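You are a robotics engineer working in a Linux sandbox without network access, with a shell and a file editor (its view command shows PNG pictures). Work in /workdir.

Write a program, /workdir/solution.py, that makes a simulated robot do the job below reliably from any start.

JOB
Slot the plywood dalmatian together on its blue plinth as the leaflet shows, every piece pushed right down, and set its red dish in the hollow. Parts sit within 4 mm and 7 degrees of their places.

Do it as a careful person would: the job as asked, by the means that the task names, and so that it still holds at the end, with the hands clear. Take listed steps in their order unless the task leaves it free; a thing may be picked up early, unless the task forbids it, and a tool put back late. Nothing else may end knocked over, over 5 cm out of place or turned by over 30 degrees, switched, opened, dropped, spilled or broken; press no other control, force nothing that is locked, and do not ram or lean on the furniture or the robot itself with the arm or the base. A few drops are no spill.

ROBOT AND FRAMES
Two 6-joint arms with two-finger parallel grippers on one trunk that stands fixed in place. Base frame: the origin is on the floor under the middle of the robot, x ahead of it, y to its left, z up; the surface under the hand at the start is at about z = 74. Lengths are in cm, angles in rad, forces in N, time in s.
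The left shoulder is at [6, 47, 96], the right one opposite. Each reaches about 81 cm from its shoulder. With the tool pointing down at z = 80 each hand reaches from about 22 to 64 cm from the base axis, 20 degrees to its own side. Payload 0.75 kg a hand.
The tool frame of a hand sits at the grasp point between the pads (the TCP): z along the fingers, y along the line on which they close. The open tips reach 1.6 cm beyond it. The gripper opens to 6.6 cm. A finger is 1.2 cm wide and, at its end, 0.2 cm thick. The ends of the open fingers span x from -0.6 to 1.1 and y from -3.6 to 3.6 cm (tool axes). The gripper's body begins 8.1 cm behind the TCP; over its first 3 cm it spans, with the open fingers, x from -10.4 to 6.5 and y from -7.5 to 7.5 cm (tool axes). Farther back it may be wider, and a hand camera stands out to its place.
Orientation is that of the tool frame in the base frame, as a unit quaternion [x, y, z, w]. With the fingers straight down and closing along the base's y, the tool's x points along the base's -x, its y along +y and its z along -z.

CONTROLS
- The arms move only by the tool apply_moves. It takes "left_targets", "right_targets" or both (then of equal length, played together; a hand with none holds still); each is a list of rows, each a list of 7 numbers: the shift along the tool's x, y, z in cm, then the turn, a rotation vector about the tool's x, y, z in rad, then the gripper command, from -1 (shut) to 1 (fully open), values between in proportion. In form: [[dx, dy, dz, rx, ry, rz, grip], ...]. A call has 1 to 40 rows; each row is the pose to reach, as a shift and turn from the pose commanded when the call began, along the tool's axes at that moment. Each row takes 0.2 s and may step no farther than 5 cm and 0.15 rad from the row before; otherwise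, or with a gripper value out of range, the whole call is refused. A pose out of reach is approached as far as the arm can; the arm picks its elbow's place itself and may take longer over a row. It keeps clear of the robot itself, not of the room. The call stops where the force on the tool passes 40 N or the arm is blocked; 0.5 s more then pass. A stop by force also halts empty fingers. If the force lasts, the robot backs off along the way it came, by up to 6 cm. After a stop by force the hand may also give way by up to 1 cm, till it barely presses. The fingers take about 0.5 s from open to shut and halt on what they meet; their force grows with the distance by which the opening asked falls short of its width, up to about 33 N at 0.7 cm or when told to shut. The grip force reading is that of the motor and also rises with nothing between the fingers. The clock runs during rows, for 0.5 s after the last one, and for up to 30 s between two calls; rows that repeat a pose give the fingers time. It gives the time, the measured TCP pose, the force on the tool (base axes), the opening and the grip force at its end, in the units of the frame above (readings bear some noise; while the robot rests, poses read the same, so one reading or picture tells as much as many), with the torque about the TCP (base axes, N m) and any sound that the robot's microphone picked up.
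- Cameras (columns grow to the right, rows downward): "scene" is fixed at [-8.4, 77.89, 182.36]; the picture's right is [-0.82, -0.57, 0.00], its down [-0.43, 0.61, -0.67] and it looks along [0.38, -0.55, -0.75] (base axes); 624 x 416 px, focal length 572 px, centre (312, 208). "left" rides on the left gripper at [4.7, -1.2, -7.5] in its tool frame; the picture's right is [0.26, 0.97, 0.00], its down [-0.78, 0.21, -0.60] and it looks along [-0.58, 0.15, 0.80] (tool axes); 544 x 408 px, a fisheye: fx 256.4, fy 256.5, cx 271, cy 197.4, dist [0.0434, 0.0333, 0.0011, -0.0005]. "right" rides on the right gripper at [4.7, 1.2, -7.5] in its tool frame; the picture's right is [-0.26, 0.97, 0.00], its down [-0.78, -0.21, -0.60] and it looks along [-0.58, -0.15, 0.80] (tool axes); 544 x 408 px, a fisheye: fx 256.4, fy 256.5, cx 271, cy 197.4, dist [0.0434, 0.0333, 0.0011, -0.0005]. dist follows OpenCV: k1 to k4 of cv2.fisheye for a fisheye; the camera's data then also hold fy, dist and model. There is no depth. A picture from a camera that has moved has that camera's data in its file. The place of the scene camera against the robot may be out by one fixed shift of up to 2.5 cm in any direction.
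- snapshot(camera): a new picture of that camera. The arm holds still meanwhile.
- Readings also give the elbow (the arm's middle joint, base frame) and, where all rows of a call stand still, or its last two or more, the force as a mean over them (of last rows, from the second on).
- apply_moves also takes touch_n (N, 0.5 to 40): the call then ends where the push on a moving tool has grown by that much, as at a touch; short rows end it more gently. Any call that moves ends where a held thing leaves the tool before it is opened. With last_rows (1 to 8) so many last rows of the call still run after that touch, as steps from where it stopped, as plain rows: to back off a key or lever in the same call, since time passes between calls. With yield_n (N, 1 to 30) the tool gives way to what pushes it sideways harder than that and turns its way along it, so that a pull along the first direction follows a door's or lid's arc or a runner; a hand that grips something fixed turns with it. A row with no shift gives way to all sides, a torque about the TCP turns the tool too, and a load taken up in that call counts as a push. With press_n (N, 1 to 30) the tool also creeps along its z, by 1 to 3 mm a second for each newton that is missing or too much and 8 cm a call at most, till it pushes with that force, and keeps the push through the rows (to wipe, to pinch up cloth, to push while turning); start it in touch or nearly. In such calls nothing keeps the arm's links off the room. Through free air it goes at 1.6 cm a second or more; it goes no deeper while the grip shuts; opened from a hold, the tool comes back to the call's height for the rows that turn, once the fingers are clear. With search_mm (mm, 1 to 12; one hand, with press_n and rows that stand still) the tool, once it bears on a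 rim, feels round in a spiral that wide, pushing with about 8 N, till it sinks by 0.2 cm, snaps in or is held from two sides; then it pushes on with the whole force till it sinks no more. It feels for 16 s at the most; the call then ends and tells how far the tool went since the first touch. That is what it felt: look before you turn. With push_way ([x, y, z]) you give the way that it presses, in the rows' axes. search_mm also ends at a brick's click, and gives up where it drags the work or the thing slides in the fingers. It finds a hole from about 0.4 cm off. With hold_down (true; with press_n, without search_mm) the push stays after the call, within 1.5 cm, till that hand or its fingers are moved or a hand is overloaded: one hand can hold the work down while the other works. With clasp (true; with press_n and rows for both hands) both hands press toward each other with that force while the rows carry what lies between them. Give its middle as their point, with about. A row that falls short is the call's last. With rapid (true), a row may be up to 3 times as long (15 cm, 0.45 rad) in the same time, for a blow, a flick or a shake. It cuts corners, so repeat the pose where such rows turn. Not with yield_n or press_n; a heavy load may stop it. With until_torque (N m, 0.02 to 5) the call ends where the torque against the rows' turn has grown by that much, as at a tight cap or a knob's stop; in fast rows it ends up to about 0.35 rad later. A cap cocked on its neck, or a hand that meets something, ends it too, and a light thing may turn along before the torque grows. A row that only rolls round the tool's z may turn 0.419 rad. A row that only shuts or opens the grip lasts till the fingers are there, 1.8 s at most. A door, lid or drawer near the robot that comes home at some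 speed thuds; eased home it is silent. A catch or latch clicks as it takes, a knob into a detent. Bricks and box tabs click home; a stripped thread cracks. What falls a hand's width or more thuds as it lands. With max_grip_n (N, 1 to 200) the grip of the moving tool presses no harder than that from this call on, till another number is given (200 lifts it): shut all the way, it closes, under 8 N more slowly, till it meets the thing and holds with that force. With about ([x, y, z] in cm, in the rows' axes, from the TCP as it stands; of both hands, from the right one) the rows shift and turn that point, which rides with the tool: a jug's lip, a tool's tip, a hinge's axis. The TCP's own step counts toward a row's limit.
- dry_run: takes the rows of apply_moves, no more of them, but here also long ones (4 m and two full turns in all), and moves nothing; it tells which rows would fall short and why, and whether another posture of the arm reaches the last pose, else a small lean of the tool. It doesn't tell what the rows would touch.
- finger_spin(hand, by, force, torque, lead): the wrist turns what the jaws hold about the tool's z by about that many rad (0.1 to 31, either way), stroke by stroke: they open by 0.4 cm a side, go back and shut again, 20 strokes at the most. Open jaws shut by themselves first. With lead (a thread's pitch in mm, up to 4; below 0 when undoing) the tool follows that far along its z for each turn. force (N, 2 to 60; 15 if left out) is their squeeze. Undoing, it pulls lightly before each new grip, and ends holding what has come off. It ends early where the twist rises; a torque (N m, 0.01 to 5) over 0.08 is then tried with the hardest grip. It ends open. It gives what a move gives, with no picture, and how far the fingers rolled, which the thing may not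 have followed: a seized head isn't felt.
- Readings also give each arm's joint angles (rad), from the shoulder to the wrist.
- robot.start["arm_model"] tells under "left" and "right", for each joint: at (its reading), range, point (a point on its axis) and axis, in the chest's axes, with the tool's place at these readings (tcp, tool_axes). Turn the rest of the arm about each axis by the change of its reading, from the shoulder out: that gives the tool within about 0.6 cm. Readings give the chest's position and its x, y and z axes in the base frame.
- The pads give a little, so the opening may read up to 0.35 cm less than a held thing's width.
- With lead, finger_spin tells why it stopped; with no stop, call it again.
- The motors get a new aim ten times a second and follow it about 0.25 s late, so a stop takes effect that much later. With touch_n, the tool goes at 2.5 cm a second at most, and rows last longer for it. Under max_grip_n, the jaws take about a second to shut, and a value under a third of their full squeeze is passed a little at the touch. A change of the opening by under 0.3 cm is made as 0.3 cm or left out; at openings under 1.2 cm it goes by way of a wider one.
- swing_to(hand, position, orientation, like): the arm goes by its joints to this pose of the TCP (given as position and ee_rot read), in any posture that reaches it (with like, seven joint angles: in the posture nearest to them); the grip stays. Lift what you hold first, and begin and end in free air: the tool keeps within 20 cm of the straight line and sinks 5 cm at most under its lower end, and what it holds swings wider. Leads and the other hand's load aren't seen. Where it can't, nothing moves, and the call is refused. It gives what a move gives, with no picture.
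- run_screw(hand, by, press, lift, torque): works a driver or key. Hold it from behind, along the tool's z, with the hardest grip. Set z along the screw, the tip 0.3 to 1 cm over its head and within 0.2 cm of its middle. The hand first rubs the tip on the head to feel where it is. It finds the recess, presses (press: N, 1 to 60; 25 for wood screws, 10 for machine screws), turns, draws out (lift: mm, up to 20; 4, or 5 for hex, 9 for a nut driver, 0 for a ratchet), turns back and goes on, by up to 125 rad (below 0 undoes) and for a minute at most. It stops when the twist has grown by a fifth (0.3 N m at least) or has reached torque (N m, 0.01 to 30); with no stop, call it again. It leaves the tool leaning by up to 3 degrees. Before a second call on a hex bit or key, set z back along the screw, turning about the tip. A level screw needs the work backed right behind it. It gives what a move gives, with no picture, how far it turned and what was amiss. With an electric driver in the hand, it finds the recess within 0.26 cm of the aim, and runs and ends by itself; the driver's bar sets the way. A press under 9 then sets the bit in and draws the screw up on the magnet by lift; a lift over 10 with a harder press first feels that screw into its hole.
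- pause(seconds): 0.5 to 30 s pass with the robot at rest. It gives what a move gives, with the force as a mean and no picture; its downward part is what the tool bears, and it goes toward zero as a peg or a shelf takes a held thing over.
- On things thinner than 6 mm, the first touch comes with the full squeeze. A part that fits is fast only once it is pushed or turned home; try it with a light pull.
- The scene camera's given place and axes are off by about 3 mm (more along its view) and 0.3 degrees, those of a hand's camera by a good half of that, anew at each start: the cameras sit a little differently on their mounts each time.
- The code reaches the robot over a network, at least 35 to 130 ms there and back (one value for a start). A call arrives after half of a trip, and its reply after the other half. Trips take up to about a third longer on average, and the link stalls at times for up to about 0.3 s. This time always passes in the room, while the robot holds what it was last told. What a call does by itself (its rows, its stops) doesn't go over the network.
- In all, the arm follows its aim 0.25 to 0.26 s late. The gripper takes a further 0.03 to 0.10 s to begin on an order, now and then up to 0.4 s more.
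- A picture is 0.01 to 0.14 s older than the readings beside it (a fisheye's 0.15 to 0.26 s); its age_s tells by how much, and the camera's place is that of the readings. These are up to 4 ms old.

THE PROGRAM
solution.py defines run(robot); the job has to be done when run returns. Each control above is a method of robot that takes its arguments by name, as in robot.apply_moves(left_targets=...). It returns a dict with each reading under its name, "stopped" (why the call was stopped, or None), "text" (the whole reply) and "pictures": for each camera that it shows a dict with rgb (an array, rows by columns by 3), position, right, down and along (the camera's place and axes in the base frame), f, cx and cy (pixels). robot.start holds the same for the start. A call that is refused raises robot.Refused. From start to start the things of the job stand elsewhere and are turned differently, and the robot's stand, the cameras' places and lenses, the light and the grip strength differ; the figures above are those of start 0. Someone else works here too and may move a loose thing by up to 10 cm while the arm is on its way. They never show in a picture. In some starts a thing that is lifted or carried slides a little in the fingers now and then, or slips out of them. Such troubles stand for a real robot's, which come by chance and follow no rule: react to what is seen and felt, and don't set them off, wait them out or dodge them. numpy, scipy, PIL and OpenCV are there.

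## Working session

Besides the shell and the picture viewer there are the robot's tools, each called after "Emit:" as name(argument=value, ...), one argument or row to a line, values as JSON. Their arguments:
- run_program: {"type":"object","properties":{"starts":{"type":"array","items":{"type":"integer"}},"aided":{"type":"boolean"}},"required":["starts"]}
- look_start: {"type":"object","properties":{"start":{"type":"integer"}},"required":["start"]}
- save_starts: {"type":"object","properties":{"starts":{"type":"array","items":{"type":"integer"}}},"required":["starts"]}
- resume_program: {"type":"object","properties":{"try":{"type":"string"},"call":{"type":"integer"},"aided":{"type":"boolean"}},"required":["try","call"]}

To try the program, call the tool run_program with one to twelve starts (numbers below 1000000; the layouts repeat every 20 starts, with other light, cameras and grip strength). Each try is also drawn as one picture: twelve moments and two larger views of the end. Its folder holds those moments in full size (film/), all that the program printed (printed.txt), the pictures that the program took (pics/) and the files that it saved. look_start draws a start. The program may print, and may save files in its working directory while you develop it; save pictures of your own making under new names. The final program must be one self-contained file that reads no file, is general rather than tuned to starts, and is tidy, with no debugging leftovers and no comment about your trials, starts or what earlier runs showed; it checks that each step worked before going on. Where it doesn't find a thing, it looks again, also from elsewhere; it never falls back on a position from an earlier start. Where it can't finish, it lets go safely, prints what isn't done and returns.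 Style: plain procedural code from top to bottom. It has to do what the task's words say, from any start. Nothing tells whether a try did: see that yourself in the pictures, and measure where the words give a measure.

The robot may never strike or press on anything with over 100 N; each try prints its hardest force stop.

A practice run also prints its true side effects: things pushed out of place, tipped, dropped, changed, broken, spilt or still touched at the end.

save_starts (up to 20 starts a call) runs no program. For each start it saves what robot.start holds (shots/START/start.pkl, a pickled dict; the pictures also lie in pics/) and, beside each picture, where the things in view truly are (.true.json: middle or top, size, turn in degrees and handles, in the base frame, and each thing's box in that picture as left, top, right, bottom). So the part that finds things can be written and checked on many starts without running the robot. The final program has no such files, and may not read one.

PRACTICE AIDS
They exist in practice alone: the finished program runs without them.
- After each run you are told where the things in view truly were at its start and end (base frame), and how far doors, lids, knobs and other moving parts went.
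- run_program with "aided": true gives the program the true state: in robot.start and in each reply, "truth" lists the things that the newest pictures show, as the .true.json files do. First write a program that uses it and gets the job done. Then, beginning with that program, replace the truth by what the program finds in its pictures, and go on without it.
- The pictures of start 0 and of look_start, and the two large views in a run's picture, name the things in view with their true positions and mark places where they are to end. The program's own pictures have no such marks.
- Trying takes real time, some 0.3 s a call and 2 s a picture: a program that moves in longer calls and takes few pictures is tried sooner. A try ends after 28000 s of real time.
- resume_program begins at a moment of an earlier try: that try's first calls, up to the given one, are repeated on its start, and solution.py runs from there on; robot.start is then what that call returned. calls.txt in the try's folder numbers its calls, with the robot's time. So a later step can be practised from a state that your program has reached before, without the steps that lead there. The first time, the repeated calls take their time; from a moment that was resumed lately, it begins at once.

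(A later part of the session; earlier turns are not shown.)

Emit:
run_program(
  starts=[0,1,2,3,4,5,6,7,8,9,10,12],
  aided=true,
)

```text
start 0: the program ran to its end; ended at 1122 s after 562 calls; force stops 0; side effects: none; picture: runs/023_start0/film.png
truly, at the start (base frame, cm): blue dog plinth middle [44.3, 3.8, 75.4], turned -140.0 degrees; hind legs middle [51.8, 43.7, 80.7], turned -90.0 degrees; front legs middle [51.8, 35.5, 80.7], turned -90.0 degrees; rump middle [51.8, 28.3, 77.9], turned -90.0 degrees; large rib middle [44.3, 43.6, 78.2], turned -90.0 degrees; small rib middle [44.3, 35.7, 77.4], turned -90.0 degrees; large rib middle [44.3, 28.4, 78.2], turned -90.0 degrees; black ears middle [36.8, 43.7, 77.3], turned -90.0 degrees; large rib middle [36.8, 35.4, 78.2], turned -90.0 degrees; small rib middle [36.8, 28.3, 77.4], turned -90.0 degrees; backbone middle [52.9, -26.5, 78.4], turned -92.0 degrees; dog head middle [45.6, -20.0, 78.5], turned -92.0 degrees; dog tail middle [45.3, -28.4, 78.5], turned -92.0 degrees; red collar middle [45.0, -34.6, 77.7], turned -92.0 degrees; plywood bone middle [38.1, -19.6, 76.7], turned -92.0 degrees; toy dog dish middle [38.6, -30.9, 76.4], turned -92.0 degrees
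truly, at the end (base frame, cm): blue dog plinth middle [37.6, -6.4, 75.4], turned 180.0 degrees; hind legs middle [30.8, -6.3, 81.1], turned -91.0 degrees; front legs middle [44.0, -6.5, 81.1], turned -90.0 degrees; rump middle [28.6, -6.3, 85.3], turned -91.0 degrees; large rib middle [41.8, -6.4, 84.8], turned 89.0 degrees; small rib middle [35.2, -6.4, 85.2], turned 89.0 degrees; large rib middle [39.6, -6.4, 84.8], turned 89.0 degrees; black ears middle [46.8, -6.6, 94.2], turned 89.0 degrees; large rib middle [37.4, -6.4, 84.8], turned 89.0 degrees; small rib middle [33.0, -6.3, 85.2], turned 89.0 degrees; backbone middle [38.0, -6.4, 86.0], turned 179.0 degrees; dog head middle [48.3, -6.6, 92.5], turned 179.0 degrees; dog tail middle [28.1, -6.3, 89.1], turned 179.0 degrees; red collar middle [46.4, -6.5, 89.2], turned -91.0 degrees; plywood bone middle [50.6, -6.6, 93.5], turned -91.0 degrees; toy dog dish middle [48.8, -3.1, 77.4], turned -37.0 degrees
The dog is built and its dish is set.

start 1: the program ran to its end; ended at 1095 s after 586 calls; force stops 0; side effects: none; picture: runs/023_start1/film.png
truly, at the start (base frame, cm): blue dog plinth middle [38.1, 12.3, 75.4], turned -87.0 degrees; hind legs middle [46.8, 48.7, 80.7], turned -90.0 degrees; front legs middle [46.8, 40.5, 80.7], turned -90.0 degrees; rump middle [46.8, 33.3, 77.9], turned -90.0 degrees; large rib middle [39.3, 48.6, 78.2], turned -90.0 degrees; small rib middle [39.3, 40.7, 77.4], turned -90.0 degrees; large rib middle [39.3, 33.4, 78.2], turned -90.0 degrees; black ears middle [31.8, 48.7, 77.3], turned -90.0 degrees; large rib middle [31.8, 40.4, 78.2], turned -90.0 degrees; small rib middle [31.8, 33.3, 77.4], turned -90.0 degrees; backbone middle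 [50.4, -19.4, 78.4], turned -90.0 degrees; dog head middle [42.9, -13.2, 78.5], turned -90.0 degrees; dog tail middle [42.9, -21.6, 78.5], turned -90.0 degrees; red collar middle [42.9, -27.8, 77.7], turned -90.0 degrees; plywood bone middle [35.4, -13.2, 76.7], turned -90.0 degrees; toy dog dish middle [36.3, -24.4, 76.4], turned -90.0 degrees
truly, at the end (base frame, cm): blue dog plinth middle [32.6, 0.0, 75.4], turned 4.0 degrees; hind legs middle [39.4, 0.5, 81.1], turned 94.0 degrees; front legs middle [26.2, -0.4, 81.1], turned 94.0 degrees; rump middle [41.6, 0.6, 85.3], turned -87.0 degrees; large rib middle [28.4, -0.3, 84.8], turned 94.0 degrees; small rib middle [35.0, 0.1, 85.2], turned 94.0 degrees; large rib middle [30.6, -0.1, 84.8], turned -86.0 degrees; black ears middle [23.5, -0.8, 94.2], turned 94.0 degrees; large rib middle [32.8, 0.0, 84.8], turned 93.0 degrees; small rib middle [37.2, 0.3, 85.2], turned 94.0 degrees; backbone middle [32.2, 0.0, 86.0], turned 4.0 degrees; dog head middle [22.0, -0.8, 92.5], turned 3.0 degrees; dog tail middle [42.0, 0.6, 89.1], turned 3.0 degrees; red collar middle [23.8, -0.6, 89.1], turned -86.0 degrees; plywood bone middle [19.7, -1.0, 93.5], turned -87.0 degrees; toy dog dish middle [21.6, -4.0, 77.4], turned 109.0 degrees
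The dog is built and its dish is set.

start 2: the program ran to its end; ended at 1101 s after 570 calls; force stops 0; side effects: none; picture: runs/023_start2/film.png
truly, at the start (base frame, cm): blue dog plinth middle [49.5, 0.3, 75.4], turned -98.0 degrees; hind legs middle [56.8, 38.7, 80.7], turned -90.0 degrees; front legs middle [56.8, 30.5, 80.7], turned -90.0 degrees; rump middle [56.8, 23.3, 77.9], turned -90.0 degrees; large rib middle [49.3, 38.6, 78.2], turned -90.0 degrees; small rib middle [49.3, 30.7, 77.4], turned -90.0 degrees; large rib middle [49.3, 23.4, 78.2], turned -90.0 degrees; black ears middle [41.8, 38.7, 77.3], turned -90.0 degrees; large rib middle [41.8, 30.4, 78.2], turned -90.0 degrees; small rib middle [41.8, 23.3, 77.4], turned -90.0 degrees; backbone middle [57.7, -30.4, 78.4], turned -89.0 degrees; dog head middle [50.1, -24.3, 78.5], turned -89.0 degrees; dog tail middle [50.3, -32.7, 78.5], turned -89.0 degrees; red collar middle [50.4, -39.0, 77.7], turned -89.0 degrees; plywood bone middle [42.6, -24.5, 76.7], turned -89.0 degrees; toy dog dish middle [43.7, -35.7, 76.4], turned -89.0 degrees
truly, at the end (base frame, cm): blue dog plinth middle [43.3, -8.6, 75.4], turned -4.0 degrees; hind legs middle [50.1, -9.0, 81.1], turned -94.0 degrees; front legs middle [37.0, -8.2, 81.1], turned -93.0 degrees; rump middle [52.3, -9.2, 85.3], turned -94.0 degrees; large rib middle [39.2, -8.4, 84.8], turned 87.0 degrees; small rib middle [45.7, -8.8, 85.2], turned 87.0 degrees; large rib middle [41.3, -8.5, 84.8], turned -94.0 degrees; black ears middle [34.2, -8.1, 94.2], turned 87.0 degrees; large rib middle [43.6, -8.6, 84.8], turned 86.0 degrees; small rib middle [47.9, -8.9, 85.2], turned 87.0 degrees; backbone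 middle [43.0, -8.6, 86.0], turned -3.0 degrees; dog head middle [32.7, -8.0, 92.5], turned -3.0 degrees; dog tail middle [52.8, -9.2, 89.1], turned -4.0 degrees; red collar middle [34.6, -8.1, 89.1], turned -94.0 degrees; plywood bone middle [30.4, -7.9, 93.5], turned -93.0 degrees; toy dog dish middle [31.9, -11.2, 77.4], turned -42.0 degrees
The dog is built and its dish is set.

start 3: the program ran to its end; ended at 944 s after 498 calls; force stops 0; side effects: none; picture: runs/023_start3/film.png
truly, at the start (base frame, cm): blue dog plinth middle [41.6, 0.6, 75.4], turned 2.0 degrees; hind legs middle [46.8, 38.7, 80.7], turned -90.0 degrees; front legs middle [46.8, 30.5, 80.7], turned -90.0 degrees; rump middle [46.8, 23.3, 77.9], turned -90.0 degrees; large rib middle [39.3, 38.7, 78.2], turned -90.0 degrees; small rib middle [39.3, 30.7, 77.4], turned -90.0 degrees; large rib middle [39.3, 23.5, 78.2], turned -90.0 degrees; black ears middle [31.8, 38.7, 77.3], turned -90.0 degrees; large rib middle [31.8, 30.5, 78.2], turned -90.0 degrees; small rib middle [31.8, 23.3, 77.4], turned -90.0 degrees; backbone middle [47.2, -29.6, 78.4], turned -94.0 degrees; dog head middle [40.2, -22.9, 78.5], turned -94.0 degrees; dog tail middle [39.6, -31.2, 78.5], turned -94.0 degrees; red collar middle [39.1, -37.5, 77.7], turned -94.0 degrees; plywood bone middle [32.8, -22.3, 76.7], turned -94.0 degrees; toy dog dish middle [32.8, -33.5, 76.4], turned -94.0 degrees
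truly, at the end (base frame, cm): blue dog plinth middle [33.1, -1.0, 75.4], turned 36.0 degrees; hind legs middle [38.6, 3.1, 81.1], turned 126.0 degrees; front legs middle [28.0, -4.7, 81.1], turned -54.0 degrees; rump middle [40.4, 4.3, 85.3], turned -54.0 degrees; large rib middle [29.7, -3.4, 84.8], turned 126.0 degrees; small rib middle [35.1, 0.5, 85.2], turned 126.0 degrees; large rib middle [31.5, -2.1, 84.8], turned -54.0 degrees; black ears middle [25.7, -6.3, 94.2], turned 127.0 degrees; large rib middle [33.3, -0.8, 84.8], turned -54.0 degrees; small rib middle [36.8, 1.7, 85.2], turned -54.0 degrees; backbone middle [32.8, -1.2, 86.0], turned 36.0 degrees; dog head middle [24.5, -7.2, 92.5], turned 36.0 degrees; dog tail middle [40.8, 4.6, 89.1], turned 36.0 degrees; red collar middle [26.0, -6.1, 89.1], turned -54.0 degrees; plywood bone middle [22.7, -8.5, 93.5], turned -54.0 degrees; toy dog dish middle [26.1, -10.3, 77.4], turned -96.0 degrees
The dog is built and its dish is set.

start 4: the program ran to its end; ended at 1133 s after 600 calls; force stops 0; side effects: none; picture: runs/023_start4/film.png
truly, at the start (base frame, cm): blue dog plinth middle [47.6, 11.5, 75.4], turned -98.0 degrees; hind legs middle [51.8, 48.7, 80.7], turned -90.0 degrees; front legs middle [51.8, 40.5, 80.7], turned -90.0 degrees; rump middle [51.8, 33.3, 77.9], turned -90.0 degrees; large rib middle [44.3, 48.7, 78.2], turned -90.0 degrees; small rib middle [44.3, 40.7, 77.4], turned -90.0 degrees; large rib middle [44.3, 33.5, 78.2], turned -90.0 degrees; black ears middle [36.8, 48.7, 77.3], turned -90.0 degrees; large rib middle [36.8, 40.5, 78.2], turned -90.0 degrees; small rib middle [36.8, 33.3, 77.4], turned -90.0 degrees; backbone middle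 [55.1, -20.2, 78.4], turned -83.0 degrees; dog head middle [46.9, -14.9, 78.5], turned -83.0 degrees; dog tail middle [47.9, -23.3, 78.5], turned -83.0 degrees; red collar middle [48.6, -29.5, 77.7], turned -83.0 degrees; plywood bone middle [39.5, -15.8, 76.7], turned -83.0 degrees; toy dog dish middle [41.7, -26.8, 76.4], turned -83.0 degrees
truly, at the end (base frame, cm): blue dog plinth middle [36.5, -2.7, 75.4], turned 16.0 degrees; hind legs middle [43.1, -0.8, 81.1], turned 106.0 degrees; front legs middle [30.4, -4.5, 81.1], turned -74.0 degrees; rump middle [45.2, -0.3, 85.3], turned 106.0 degrees; large rib middle [32.5, -3.9, 84.8], turned -74.0 degrees; small rib middle [38.9, -2.1, 85.2], turned 106.0 degrees; large rib middle [34.6, -3.3, 84.8], turned -74.0 degrees; black ears middle [27.9, -5.7, 94.2], turned 106.0 degrees; large rib middle [36.7, -2.7, 84.8], turned 105.0 degrees; small rib middle [41.0, -1.5, 85.2], turned 106.0 degrees; backbone middle [36.2, -2.8, 86.0], turned 16.0 degrees; dog head middle [26.4, -6.0, 92.5], turned 16.0 degrees; dog tail middle [45.7, -0.2, 89.1], turned 17.0 degrees; red collar middle [28.1, -5.2, 89.2], turned -74.0 degrees; plywood bone middle [24.2, -6.7, 93.5], turned -74.0 degrees; toy dog dish middle [26.7, -9.0, 77.4], turned 80.0 degrees
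The dog is built and its dish is set.

start 5: the program ran to its end; ended at 1360 s after 697 calls; force stops 0; side effects: ply bone on the floor; picture: runs/023_start5/film.png
truly, at the start (base frame, cm): blue dog plinth middle [43.3, 2.6, 75.4], turned 10.0 degrees; hind legs middle [51.8, 43.7, 80.7], turned -90.0 degrees; front legs middle [51.8, 35.5, 80.7], turned -90.0 degrees; rump middle [51.8, 28.3, 77.9], turned -90.0 degrees; large rib middle [44.3, 43.6, 78.2], turned -90.0 degrees; small rib middle [44.3, 35.7, 77.4], turned -90.0 degrees; large rib middle [44.3, 28.4, 78.2], turned -90.0 degrees; black ears middle [36.8, 43.7, 77.3], turned -90.0 degrees; large rib middle [36.8, 35.4, 78.2], turned -90.0 degrees; small rib middle [36.8, 28.3, 77.4], turned -90.0 degrees; backbone middle [52.5, -26.8, 78.4], turned -93.0 degrees; dog head middle [45.3, -20.2, 78.5], turned -93.0 degrees; dog tail middle [44.9, -28.6, 78.5], turned -93.0 degrees; red collar middle [44.6, -34.8, 77.7], turned -93.0 degrees; plywood bone middle [37.8, -19.8, 76.7], turned -93.0 degrees; toy dog dish middle [38.2, -31.0, 76.4], turned -93.0 degrees
truly, at the end (base frame, cm): blue dog plinth middle [36.4, -4.1, 75.4], turned 29.0 degrees; hind legs middle [42.4, -0.8, 81.1], turned 119.0 degrees; front legs middle [30.9, -7.3, 81.1], turned -61.0 degrees; rump middle [44.3, 0.3, 85.3], turned -60.0 degrees; large rib middle [32.8, -6.2, 84.8], turned 119.0 degrees; small rib middle [38.5, -3.0, 85.2], turned 119.0 degrees; large rib middle [34.7, -5.1, 84.8], turned 121.0 degrees; black ears middle [36.4, 43.8, 77.3], turned -90.0 degrees; large rib middle [36.6, -4.0, 84.8], turned 120.0 degrees; small rib middle [40.4, -1.9, 85.2], turned 119.0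 degrees; backbone middle [36.1, -4.3, 86.0], turned 29.0 degrees; dog head middle [27.1, -9.3, 92.5], turned 28.0 degrees; dog tail middle [44.7, 0.5, 89.1], turned 30.0 degrees; red collar middle [28.8, -8.4, 89.1], turned -61.0 degrees; plywood bone middle [-2.7, -27.9, 0.2], turned -56.0 degrees; toy dog dish middle [28.3, -12.5, 77.4], turned 57.0 degrees
Not done: bone, ears

start 6: the program ran to its end; ended at 1126 s after 597 calls; force stops 0; side effects: none; picture: runs/023_start6/film.png
truly, at the start (base frame, cm): blue dog plinth middle [42.3, 2.1, 75.4], turned -161.0 degrees; hind legs middle [51.8, 43.7, 80.7], turned -90.0 degrees; front legs middle [51.8, 35.5, 80.7], turned -90.0 degrees; rump middle [51.8, 28.3, 77.9], turned -90.0 degrees; large rib middle [44.3, 43.7, 78.2], turned -90.0 degrees; small rib middle [44.3, 35.7, 77.4], turned -90.0 degrees; large rib middle [44.3, 28.5, 78.2], turned -90.0 degrees; black ears middle [36.8, 43.7, 77.3], turned -90.0 degrees; large rib middle [36.8, 35.5, 78.2], turned -90.0 degrees; small rib middle [36.8, 28.3, 77.4], turned -90.0 degrees; backbone middle [54.1, -25.8, 78.4], turned -90.0 degrees; dog head middle [46.6, -19.6, 78.5], turned -90.0 degrees; dog tail middle [46.5, -28.0, 78.5], turned -90.0 degrees; red collar middle [46.5, -34.2, 77.7], turned -90.0 degrees; plywood bone middle [39.1, -19.6, 76.7], turned -90.0 degrees; toy dog dish middle [39.9, -30.8, 76.4], turned -90.0 degrees
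truly, at the end (base frame, cm): blue dog plinth middle [35.3, -4.7, 75.3], turned -177.0 degrees; hind legs middle [28.4, -5.0, 81.0], turned 93.0 degrees; front legs middle [41.6, -4.4, 81.1], turned 93.0 degrees; rump middle [26.2, -5.2, 85.2], turned -88.0 degrees; large rib middle [39.4, -4.5, 84.7], turned 92.0 degrees; small rib middle [32.8, -4.8, 85.1], turned 92.0 degrees; large rib middle [37.2, -4.6, 84.7], turned 93.0 degrees; black ears middle [44.2, -4.3, 94.2], turned 92.0 degrees; large rib middle [35.0, -4.7, 84.7], turned 93.0 degrees; small rib middle [30.6, -5.0, 85.1], turned 93.0 degrees; backbone middle [35.6, -4.7, 85.9], turned -177.0 degrees; dog head middle [45.7, -4.2, 92.4], turned -177.0 degrees; dog tail middle [25.7, -5.2, 88.9], turned -177.0 degrees; red collar middle [43.9, -4.3, 89.1], turned -87.0 degrees; plywood bone middle [48.0, -4.1, 93.5], turned -87.0 degrees; toy dog dish middle [46.2, -0.9, 77.4], turned -34.0 degrees
The dog is built and its dish is set.

start 7: the program ran to its end; ended at 1044 s after 559 calls; force stops 0; side effects: none; picture: runs/023_start7/film.png
truly, at the start (base frame, cm): blue dog plinth middle [44.4, 4.7, 75.4], turned -22.0 degrees; hind legs middle [51.8, 43.7, 80.7], turned -90.0 degrees; front legs middle [51.8, 35.5, 80.7], turned -90.0 degrees; rump middle [51.8, 28.3, 77.9], turned -90.0 degrees; large rib middle [44.3, 43.6, 78.2], turned -90.0 degrees; small rib middle [44.3, 35.7, 77.4], turned -90.0 degrees; large rib middle [44.3, 28.4, 78.2], turned -90.0 degrees; black ears middle [36.8, 43.7, 77.3], turned -90.0 degrees; large rib middle [36.8, 35.4, 78.2], turned -90.0 degrees; small rib middle [36.8, 28.3, 77.4], turned -90.0 degrees; backbone middle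 [53.7, -30.8, 78.4], turned -109.0 degrees; dog head middle [48.6, -22.5, 78.5], turned -109.0 degrees; dog tail middle [45.9, -30.5, 78.5], turned -109.0 degrees; red collar middle [43.9, -36.4, 77.7], turned -109.0 degrees; plywood bone middle [41.5, -20.2, 76.7], turned -109.0 degrees; toy dog dish middle [38.7, -31.1, 76.4], turned -109.0 degrees
truly, at the end (base frame, cm): blue dog plinth middle [36.3, -3.6, 75.4], turned 24.0 degrees; hind legs middle [42.5, -0.8, 81.1], turned 114.0 degrees; front legs middle [30.5, -6.3, 81.1], turned -66.0 degrees; rump middle [44.5, 0.1, 85.3], turned -66.0 degrees; large rib middle [32.5, -5.4, 84.8], turned 114.0 degrees; small rib middle [38.5, -2.7, 85.2], turned -66.0 degrees; large rib middle [34.5, -4.5, 84.8], turned 114.0 degrees; black ears middle [27.9, -7.4, 94.2], turned 114.0 degrees; large rib middle [36.5, -3.6, 84.8], turned 112.0 degrees; small rib middle [40.5, -1.8, 85.2], turned 114.0 degrees; backbone middle [36.0, -3.8, 86.0], turned 24.0 degrees; dog head middle [26.5, -8.0, 92.5], turned 24.0 degrees; dog tail middle [45.0, 0.2, 89.1], turned 24.0 degrees; red collar middle [28.3, -7.3, 89.1], turned -66.0 degrees; plywood bone middle [24.5, -9.0, 93.5], turned -66.0 degrees; toy dog dish middle [27.4, -11.3, 77.4], turned -128.0 degrees
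The dog is built and its dish is set.

start 8: the program ran to its end; ended at 993 s after 506 calls; force stops 0; side effects: none; picture: runs/023_start8/film.png
truly, at the start (base frame, cm): blue dog plinth middle [39.1, 9.7, 75.4], turned 81.0 degrees; hind legs middle [46.8, 48.7, 80.7], turned -90.0 degrees; front legs middle [46.8, 40.5, 80.7], turned -90.0 degrees; rump middle [46.8, 33.3, 77.9], turned -90.0 degrees; large rib middle [39.3, 48.7, 78.2], turned -90.0 degrees; small rib middle [39.3, 40.7, 77.4], turned -90.0 degrees; large rib middle [39.3, 33.5, 78.2], turned -90.0 degrees; black ears middle [31.8, 48.7, 77.3], turned -90.0 degrees; large rib middle [31.8, 40.5, 78.2], turned -90.0 degrees; small rib middle [31.8, 33.3, 77.4], turned -90.0 degrees; backbone middle [49.8, -22.0, 78.4], turned -95.0 degrees; dog head middle [42.8, -15.2, 78.5], turned -95.0 degrees; dog tail middle [42.1, -23.6, 78.5], turned -95.0 degrees; red collar middle [41.6, -29.8, 77.7], turned -95.0 degrees; plywood bone middle [35.3, -14.6, 76.7], turned -95.0 degrees; toy dog dish middle [35.3, -25.8, 76.4], turned -95.0 degrees
truly, at the end (base frame, cm): blue dog plinth middle [28.5, 0.6, 75.4], turned 66.0 degrees; hind legs middle [31.3, 6.8, 81.1], turned 156.0 degrees; front legs middle [25.8, -5.2, 81.1], turned 156.0 degrees; rump middle [32.3, 8.8, 85.3], turned -25.0 degrees; large rib middle [26.7, -3.2, 84.8], turned 156.0 degrees; small rib middle [29.5, 2.8, 85.2], turned 156.0 degrees; large rib middle [27.7, -1.2, 84.8], turned 156.0 degrees; black ears middle [24.8, -7.6, 94.2], turned 156.0 degrees; large rib middle [28.6, 0.8, 84.8], turned 156.0 degrees; small rib middle [30.4, 4.8, 85.2], turned 155.0 degrees; backbone middle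 [28.4, 0.3, 86.0], turned 65.0 degrees; dog head middle [24.1, -9.0, 92.5], turned 66.0 degrees; dog tail middle [32.5, 9.3, 89.1], turned 66.0 degrees; red collar middle [24.9, -7.3, 89.1], turned 155.0 degrees; plywood bone middle [23.2, -11.1, 93.5], turned 156.0 degrees; toy dog dish middle [26.8, -10.9, 77.4], turned -108.0 degrees
The dog is built and its dish is set.

start 9: the program ran to its end; ended at 1088 s after 549 calls; force stops 2, the hardest at 40 N; side effects: none; picture: runs/023_start9/film.png
truly, at the start (base frame, cm): blue dog plinth middle [35.9, 9.0, 75.4], turned -79.0 degrees; hind legs middle [46.8, 48.7, 80.7], turned -90.0 degrees; front legs middle [46.8, 40.5, 80.7], turned -90.0 degrees; rump middle [46.8, 33.3, 77.9], turned -90.0 degrees; large rib middle [39.3, 48.6, 78.2], turned -90.0 degrees; small rib middle [39.3, 40.7, 77.4], turned -90.0 degrees; large rib middle [39.3, 33.4, 78.2], turned -90.0 degrees; black ears middle [31.8, 48.7, 77.3], turned -90.0 degrees; large rib middle [31.8, 40.4, 78.2], turned -90.0 degrees; small rib middle [31.8, 33.3, 77.4], turned -90.0 degrees; backbone middle [49.2, -22.4, 78.4], turned -96.0 degrees; dog head middle [42.4, -15.5, 78.5], turned -96.0 degrees; dog tail middle [41.5, -23.8, 78.5], turned -96.0 degrees; red collar middle [40.9, -30.0, 77.7], turned -96.0 degrees; plywood bone middle [34.9, -14.7, 76.7], turned -96.0 degrees; toy dog dish middle [34.7, -26.0, 76.4], turned -96.0 degrees
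truly, at the end (base frame, cm): blue dog plinth middle [33.9, -1.7, 75.4], turned -3.0 degrees; hind legs middle [40.7, -2.0, 81.1], turned 87.0 degrees; front legs middle [27.6, -1.3, 81.1], turned 87.0 degrees; rump middle [42.9, -2.1, 85.3], turned -93.0 degrees; large rib middle [29.7, -1.4, 84.8], turned 87.0 degrees; small rib middle [36.3, -1.8, 85.2], turned 89.0 degrees; large rib middle [31.9, -1.5, 84.8], turned 87.0 degrees; black ears middle [24.9, -1.1, 94.2], turned 87.0 degrees; large rib middle [34.1, -1.6, 84.8], turned 88.0 degrees; small rib middle [38.5, -1.9, 85.2], turned 87.0 degrees; backbone middle [33.5, -1.6, 86.0], turned -3.0 degrees; dog head middle [23.3, -1.1, 92.5], turned -3.0 degrees; dog tail middle [43.4, -2.0, 89.1], turned -3.0 degrees; red collar middle [25.2, -1.2, 89.1], turned -93.0 degrees; plywood bone middle [21.0, -1.0, 93.5], turned -93.0 degrees; toy dog dish middle [22.6, -4.4, 77.4], turned -107.0 degrees
The dog is built and its dish is set.

start 10: the program ran to its end; ended at 1002 s after 522 calls; force stops 0; side effects: none; picture: runs/023_start10/film.png
truly, at the start (base frame, cm): blue dog plinth middle [43.4, 5.7, 75.4], turned -15.0 degrees; hind legs middle [51.8, 48.7, 80.7], turned -90.0 degrees; front legs middle [51.8, 40.5, 80.7], turned -90.0 degrees; rump middle [51.8, 33.3, 77.9], turned -90.0 degrees; large rib middle [44.3, 48.6, 78.2], turned -90.0 degrees; small rib middle [44.3, 40.7, 77.4], turned -90.0 degrees; large rib middle [44.3, 33.4, 78.2], turned -90.0 degrees; black ears middle [36.8, 48.7, 77.3], turned -90.0 degrees; large rib middle [36.8, 40.4, 78.2], turned -90.0 degrees; small rib middle [36.8, 33.3, 77.4], turned -90.0 degrees; backbone middle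 [51.8, -19.5, 78.4], turned -90.0 degrees; dog head middle [44.3, -13.3, 78.5], turned -90.0 degrees; dog tail middle [44.3, -21.7, 78.5], turned -90.0 degrees; red collar middle [44.3, -27.9, 77.7], turned -90.0 degrees; plywood bone middle [36.8, -13.3, 76.7], turned -90.0 degrees; toy dog dish middle [37.7, -24.5, 76.4], turned -90.0 degrees
truly, at the end (base frame, cm): blue dog plinth middle [36.4, -0.2, 75.4], turned 12.0 degrees; hind legs middle [43.1, 1.2, 81.1], turned 102.0 degrees; front legs middle [30.2, -1.5, 81.1], turned -78.0 degrees; rump middle [45.2, 1.7, 85.3], turned -78.0 degrees; large rib middle [32.4, -1.0, 84.8], turned 102.0 degrees; small rib middle [38.8, 0.3, 85.2], turned 102.0 degrees; large rib middle [34.5, -0.6, 84.8], turned 102.0 degrees; black ears middle [27.5, -2.1, 94.2], turned 102.0 degrees; large rib middle [36.7, -0.1, 84.8], turned -78.0 degrees; small rib middle [41.0, 0.8, 85.2], turned 102.0 degrees; backbone middle [36.1, -0.3, 86.0], turned 12.0 degrees; dog head middle [26.0, -2.3, 92.5], turned 12.0 degrees; dog tail middle [45.7, 1.7, 89.1], turned 13.0 degrees; red collar middle [27.9, -2.0, 89.1], turned -78.0 degrees; plywood bone middle [23.8, -2.8, 93.5], turned -78.0 degrees; toy dog dish middle [26.1, -5.8, 77.4], turned 60.0 degrees
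The dog is built and its dish is set.

start 12: the program ran to its end; ended at 495 s after 226 calls; force stops 0; side effects: none; picture: runs/023_start12/film.png
truly, at the start (base frame, cm): blue dog plinth middle [52.7, 3.1, 75.4], turned -148.0 degrees; hind legs middle [61.8, 43.7, 80.7], turned -90.0 degrees; front legs middle [61.8, 35.5, 80.7], turned -90.0 degrees; rump middle [61.8, 28.3, 77.9], turned -90.0 degrees; large rib middle [54.3, 43.6, 78.2], turned -90.0 degrees; small rib middle [54.3, 35.7, 77.4], turned -90.0 degrees; large rib middle [54.3, 28.4, 78.2], turned -90.0 degrees; black ears middle [46.8, 43.7, 77.3], turned -90.0 degrees; large rib middle [46.8, 35.4, 78.2], turned -90.0 degrees; small rib middle [46.8, 28.3, 77.4], turned -90.0 degrees; backbone middle [64.6, -25.0, 78.4], turned -92.0 degrees; dog head middle [57.3, -18.6, 78.5], turned -92.0 degrees; dog tail middle [57.0, -26.9, 78.5], turned -92.0 degrees; red collar middle [56.7, -33.2, 77.7], turned -92.0 degrees; plywood bone middle [49.8, -18.3, 76.7], turned -92.0 degrees; toy dog dish middle [50.3, -29.5, 76.4], turned -92.0 degrees
truly, at the end (base frame, cm): blue dog plinth middle [39.8, 0.6, 75.4], turned -102.0 degrees; hind legs middle [38.4, -6.0, 81.1], turned -11.0 degrees; front legs middle [41.1, 6.9, 81.1], turned -11.0 degrees; rump middle [61.8, 28.3, 77.9], turned -90.0 degrees; large rib middle [54.3, 43.6, 78.2], turned -90.0 degrees; small rib middle [54.3, 35.7, 77.4], turned -90.0 degrees; large rib middle [54.3, 28.4, 78.2], turned -90.0 degrees; black ears middle [46.8, 43.7, 77.3], turned -90.0 degrees; large rib middle [46.8, 35.4, 78.2], turned -90.0 degrees; small rib middle [46.8, 28.3, 77.4], turned -90.0 degrees;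 backbone middle [64.6, -25.1, 78.4], turned -92.0 degrees; dog head middle [57.3, -18.6, 78.5], turned -92.0 degrees; dog tail middle [57.0, -27.0, 78.5], turned -92.0 degrees; red collar middle [56.7, -33.2, 77.7], turned -92.0 degrees; plywood bone middle [49.8, -18.3, 76.7], turned -92.0 degrees; toy dog dish middle [38.8, 12.2, 77.4], turned -17.0 degrees
Not done: backbone, large rib a, large rib b, large rib c, small rib a, small rib b, collar, rump, tail, head, bone, ears
```

```bash
cd /workdir && cat dev/sum.sh; grep -n "##### bone" -A60 runs/023_start5/debug.txt | cut -c1-220 | head -90
```

```text
for d in /workdir/runs/$1_*; do echo "--- $d"; grep -E "${2:-=====|MISS|None|NOTE|Error|PUSH|FIND|FOUND|LOST|PUT|FAILED|STRAI|DONE}" $d/debug.txt | sed 's/np.float64//g' | cut -c1-${W:-190} | head -${N:-70}; done
612:##### bone 658
613-===== bone (25, 22.6, array([2.29, 3.24, 0.  ])) 1287.80 659
614-rack #660 [126/133] 0.88 False
615-at grip [-0.08  0.12  0.11 -0.36 -0.09  0.14]
616-opening 0.31
617-  held #665 [11/14] 1 0.80 [ 0.   -0.   -0.03  0.02  0.    0.  ]
618-  held #667 [11/13] 1 0.82 [ 0.   -0.01  0.02 -0.02  0.    0.02]
619-  dog #667 [1293/1491] [[0.02 0.01 0.02]] [[ 0.12 -0.07  3.18]] [0.89]
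620-  held #669 [0/0] 8 0.50 None
621-  dog #669 [1257/1461] [[0.04 0.03 0.03]] [[ 0.09 -0.05  1.5 ]] [0.94]
622-settled 1.50 [[ 0.05 -0.08  1.5 ]] 670
623-down 0.95 [[-0.06  0.16  0.92]] [1.1, -0.5, 1.7]
624-  held #671 [0/0] 8 0.50 None
625-  dog #671 [1253/1431] [[0.05 0.02 0.03]] [[0.01 0.2  0.96]] [0.97]
626-drop [[ 0.01 -0.07  0.82]] 673
627-NOTE 674 None ['heard: thud']
628-   refit bone 0.20 1 0.21 [ 0.   -0.02  0.01  0.01  0.09 -0.  ]
629-   refit bone 0.20 3 0.12 [ 0.02 -0.14 -0.01  0.34 -0.23 -0.04]
630-placed #675 [1287/1506] 0.20 [ 0.   -0.05  0.02  0.03  0.11 -0.02]
631-   refit bone 0.09 1 0.12 [-0.01  0.06  0.    0.   -0.15  0.02]
632-   refit bone 0.09 3 0.16 [-0.08  0.15  0.09  0.33 -4.82  0.79]
633-  AMISS bone #677 0.09 59.93
634-placed #677 [1047/1335] 0.09 [ 0.    0.12 -0.02  0.09  0.09  0.06]
635-   refit bone 0.08 1 0.19 [-0.   -0.18 -0.08 -0.17  0.5  -0.03]
636-   refit bone 0.08 3 0.17 [ 0.15 -1.06 -0.08  1.27  0.13 -1.16]
637-placed #679 [1340/1560] 0.08 [-0.   -0.08 -0.02 -0.05 -0.13 -0.03]
638-   refit bone 0.20 1 0.20 [-0.    0.    0.01  0.    0.36  0.05]
639-   refit bone 0.20 3 0.16 [-0.01 -0.05  0.01 -0.03 -0.12  0.06]
640-placed #681 [1246/1468] 0.20 [ 0.03 -0.19  0.    0.07  1.22 -0.15]
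641-   refit bone 0.18 1 0.23 [-0.    0.    0.    0.01  0.74  0.05]
642-   refit bone 0.18 3 0.19 [-0.02  0.02  0.02 -0.01  1.48  0.28]
643-placed #682 [1245/1459] 0.18 [ 0.03 -0.2   0.01  0.04  0.44 -0.23]
644-   refit bone 0.11 1 0.09 [-0.01  0.01  0.01  0.06 -0.28  0.02]
645-   refit bone 0.11 3 0.20 [-0.16  1.01  0.03  0.15 -5.49 -0.1 ]
646-  AMISS bone #684 0.11 62.12
647-placed #684 [1037/1331] 0.11 [-0.01  0.08 -0.02  0.11  0.12  0.12]
648-   refit bone 0.06 1 0.21 [ 0.01 -0.18 -0.05 -0.15 -0.51 -0.05]
649-   refit bone 0.06 3 0.15 [ 0.1  -0.74 -0.06  1.26 -0.03 -0.61]
650-placed #686 [1359/1578] 0.06 [ 0.02 -0.2  -0.03 -0.1   1.06 -0.26]
651-   refit bone 0.19 1 0.24 [ 0.   -0.03  0.01  0.02  0.03 -0.02]
652-   refit bone 0.19 3 0.18 [-0.   -0.08 -0.   -0.08 -0.4  -0.02]
653-placed #688 [1264/1469] 0.19 [ 0.02 -0.13 -0.    0.05  0.26 -0.12]
654-   refit bone 0.31 1 0.34 [ 0.   -0.    0.    0.06 -0.01 -0.01]
655-   refit bone 0.31 3 0.63 [ 0.1  -0.03 -0.04  3.04 -0.25 -0.23]
656-  AMISS bone #690 0.31 77.78
657-rack #690 [92/146] 0.31 False
658-   refit bone 0.09 1 0.10 [-0.   -0.    0.   -0.01  0.    0.01]
659-   refit bone 0.09 3 0.44 [-0.02 -0.14  0.3   1.32  0.08  0.13]
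660-  AMISS bone #692 0.09 47.35
661-rack #692 [120/182] 0.09 False
662-   refit bone 0.13 1 0.18 [-0.01 -0.   -0.01  0.01  0.01  0.01]
663-   refit bone 0.13 3 0.25 [ 0.02 -0.04 -0.19 -1.01 -0.03 -0.02]
664-  AMISS bone #694 0.13 55.94
665-rack #694 [95/144] 0.13 False
666-   refit bone 0.38 1 0.41 [ 0.   -0.    0.    0.03 -0.01 -0.  ]
667-   refit bone 0.38 3 0.49 [-0.05 -0.   -0.    0.3  -0.48  0.02]
668-rack #696 [92/132] 0.38 False
669-FAILED bone None False
670-DONE ['bone', 'ears'] 1359.80
```

```bash
cd /workdir && grep -n "##### backbone" -A70 runs/023_start12/debug.txt | cut -c1-220 | head -90; grep -n "NOTE" runs/023_start9/debug.txt | cut -c1-260
```

```text
133:##### backbone 224
134-===== backbone None 472.60 225
135-FAILED backbone right rack False
136-DONE ['backbone', 'large rib a', 'large rib b', 'large rib c', 'small rib a', 'small rib b', 'collar', 'rump', 'tail', 'head', 'bone', 'ears'] 494.90
37:NOTE 66 stopped in row 4 (left hand): the force on the tool passed its limit at 40 N (the readings are from after the stop); the commanded pose is now the measured one ['stopped in row 4 (left hand): the force on the tool passed its limit at 40 N (the readi
58:NOTE 98 stopped in row 2 (right hand): it sank and bears again, or is held from two sides; the commanded pose is now the measured one ['stopped in row 2 (right hand): it sank and bears again, or is held from two sides; the commanded pose is now the measured
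432:NOTE 500 stopped in row 1 (right hand): the force on the tool passed its limit at 40 N (the readings are from after the stop); the commanded pose is now the measured one ['stopped in row 1 (right hand): the force on the tool passed its limit at 40 N (the r
```

```bash
cd /workdir && cat dev/show.py; cat dev/ev.py; H=408 python3 dev/show.py 023_start5 1 665 667 669 671 675 677; python3 dev/ev.py 023_start5 662 675 right bone head
```

```text
# usage: show.py RUN ZOOM idx...
import sys,os
if os.path.exists('/tmp/x.png'): os.remove('/tmp/x.png')
exec(open('/workdir/dev/off.py').read())
run=sys.argv[1]; L=pickle.load(open(f'/workdir/runs/{run}/log.pkl','rb')); F=pickle.load(open(f'/workdir/runs/{run}/fits.pkl','rb'))
ims=[]; z=float(sys.argv[2])
for a in sys.argv[3:]:
    i=int(a); g={}
    for f in F:
        if f['i']==i and f['pixel'] is not None:
            g[tuple(f['wanted'])]=f; print(i,f['search'],' '.join(f"{f['bodies'][k][0][:7]} {int(f['hits'][k])}/{int(f['count'][k])}" for k in f['wanted']))
    res={k:np.concatenate([f[k] for f in g.values()]) for k in ('pixel','hit')} if g else {}
    im=overlay({'picture':list(L[i][1]['pictures'].values())[0]},res,z,rot=False,crop=(0,0,544,int(os.environ.get('H',300)))); cv2.putText(im,a,(5,20),0,.7,(255,255,0),2); ims.append(im)
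montage(ims,min(len(ims),2 if len(ims)<=4 else 3))
# usage: ev.py RUN first last hand names...
import pickle,numpy as np,sys
run,a,b,h=sys.argv[1],int(sys.argv[2]),int(sys.argv[3]),sys.argv[4]
L=pickle.load(open(f'/workdir/runs/{run}/log.pkl','rb'))
for i,(t,r,c) in enumerate(L):
    if a<=i<=b:
        if t!='apply_moves': print(i,'snap'); continue
        print(i,r[h+'_position'],r[h+'_force'],r[h+'_gripper_width'],*[f"| {n} {x['centre']} y{x['yaw']:.0f} t{x['tilt']}" for n in sys.argv[5:] for x in r.get('truth',[]) if n in x['name'].split()[-1:] or x['name']==n],'STOP' if r['stopped'] else '')
665 False bone 11/14
667 False bone 11/13
667 False plinth 74/91 hind le 92/121 front l 126/143 rump 57/68 large r 143/157 small r 72/77 large r 123/138 large r 105/122 small r 70/79 backbon 111/127 head 149/168 tail 64/67 collar 70/82 dish 30/44
669 False plinth 80/109 hind le 91/123 front l 148/157 rump 52/65 large r 141/162 small r 73/79 large r 129/140 large r 102/116 small r 64/73 backbon 105/120 head 88/94 tail 57/64 collar 81/96 dish 41/56
671 False plinth 69/94 hind le 95/122 front l 151/161 rump 50/62 large r 153/166 small r 67/74 large r 120/130 large r 103/121 small r 65/75 backbon 101/117 head 83/86 tail 56/62 collar 92/103 dish 43/53
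675 False plinth 71/94 hind le 93/121 front l 129/136 rump 54/67 large r 136/154 small r 68/73 large r 127/137 large r 101/112 small r 66/82 backbon 109/127 head 164/183 tail 62/66 collar 68/81 bone 5/27 dish 29/39
675 True bone 5/25
675 True bone 3/31
677 False plinth 62/84 hind le 82/103 front l 91/118 rump 43/59 large r 97/117 small r 41/50 large r 99/110 large r 76/96 small r 43/52 backbon 80/94 head 180/196 tail 48/55 collar 60/85 bone 5/59 dish 33/49
677 True bone 7/64
677 True bone 9/59
662 [38.09, -22.4, 78.49] [-2.8, -0.7, 1.7] 2.35 | bone [38.0, -19.7, 76.7] y-93 t0 | head [27.2, -9.4, 92.5] y29 t0 
663 [38.13, -22.44, 78.55] [-4.3, -1.7, 1.0] 0.31 | bone [37.9, -19.8, 76.7] y-93 t0 | head [27.2, -9.4, 92.5] y29 t0 
664 [38.04, -22.38, 81.1] [-0.5, -0.9, -4.3] 0.31 | bone [37.8, -19.8, 79.2] y-92 t0 | head [27.2, -9.4, 92.5] y29 t0 
665 snap
666 [26.42, -12.32, 98.84] [0.3, -0.7, 2.3] 0.31 | bone [25.3, -10.6, 96.8] y-61 t1 | head [27.2, -9.4, 92.5] y29 t0 
667 snap
668 [26.43, -12.33, 97.14] [0.3, 0.1, 1.3] 0.31 | bone [25.3, -10.6, 95.1] y-61 t1 | head [27.2, -9.4, 92.5] y29 t0 
669 snap
670 [26.27, -12.18, 96.53] [1.1, -0.5, 1.7] 0.31 | bone [25.1, -10.4, 94.5] y-60 t0 | head [27.2, -9.4, 92.5] y29 t0 
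671 snap
672 [26.43, -12.37, 96.4] [-0.6, 0.7, 1.5] 0.31 | bone [25.3, -10.6, 94.4] y-60 t1 | head [27.2, -9.4, 92.5] y29 t0 
673 [26.47, -12.49, 96.32] [0.4, 1.5, 2.1] 2.02 | bone [6.3, -24.0, 12.4] y-92 t136 | head [27.1, -9.3, 92.5] y28 t0 
674 [26.24, -12.7, 99.66] [1.5, 0.2, -3.3] 2.02 | bone [-2.7, -27.9, 0.2] y-56 t90 | head [27.1, -9.3, 92.5] y28 t0 
675 snap
```

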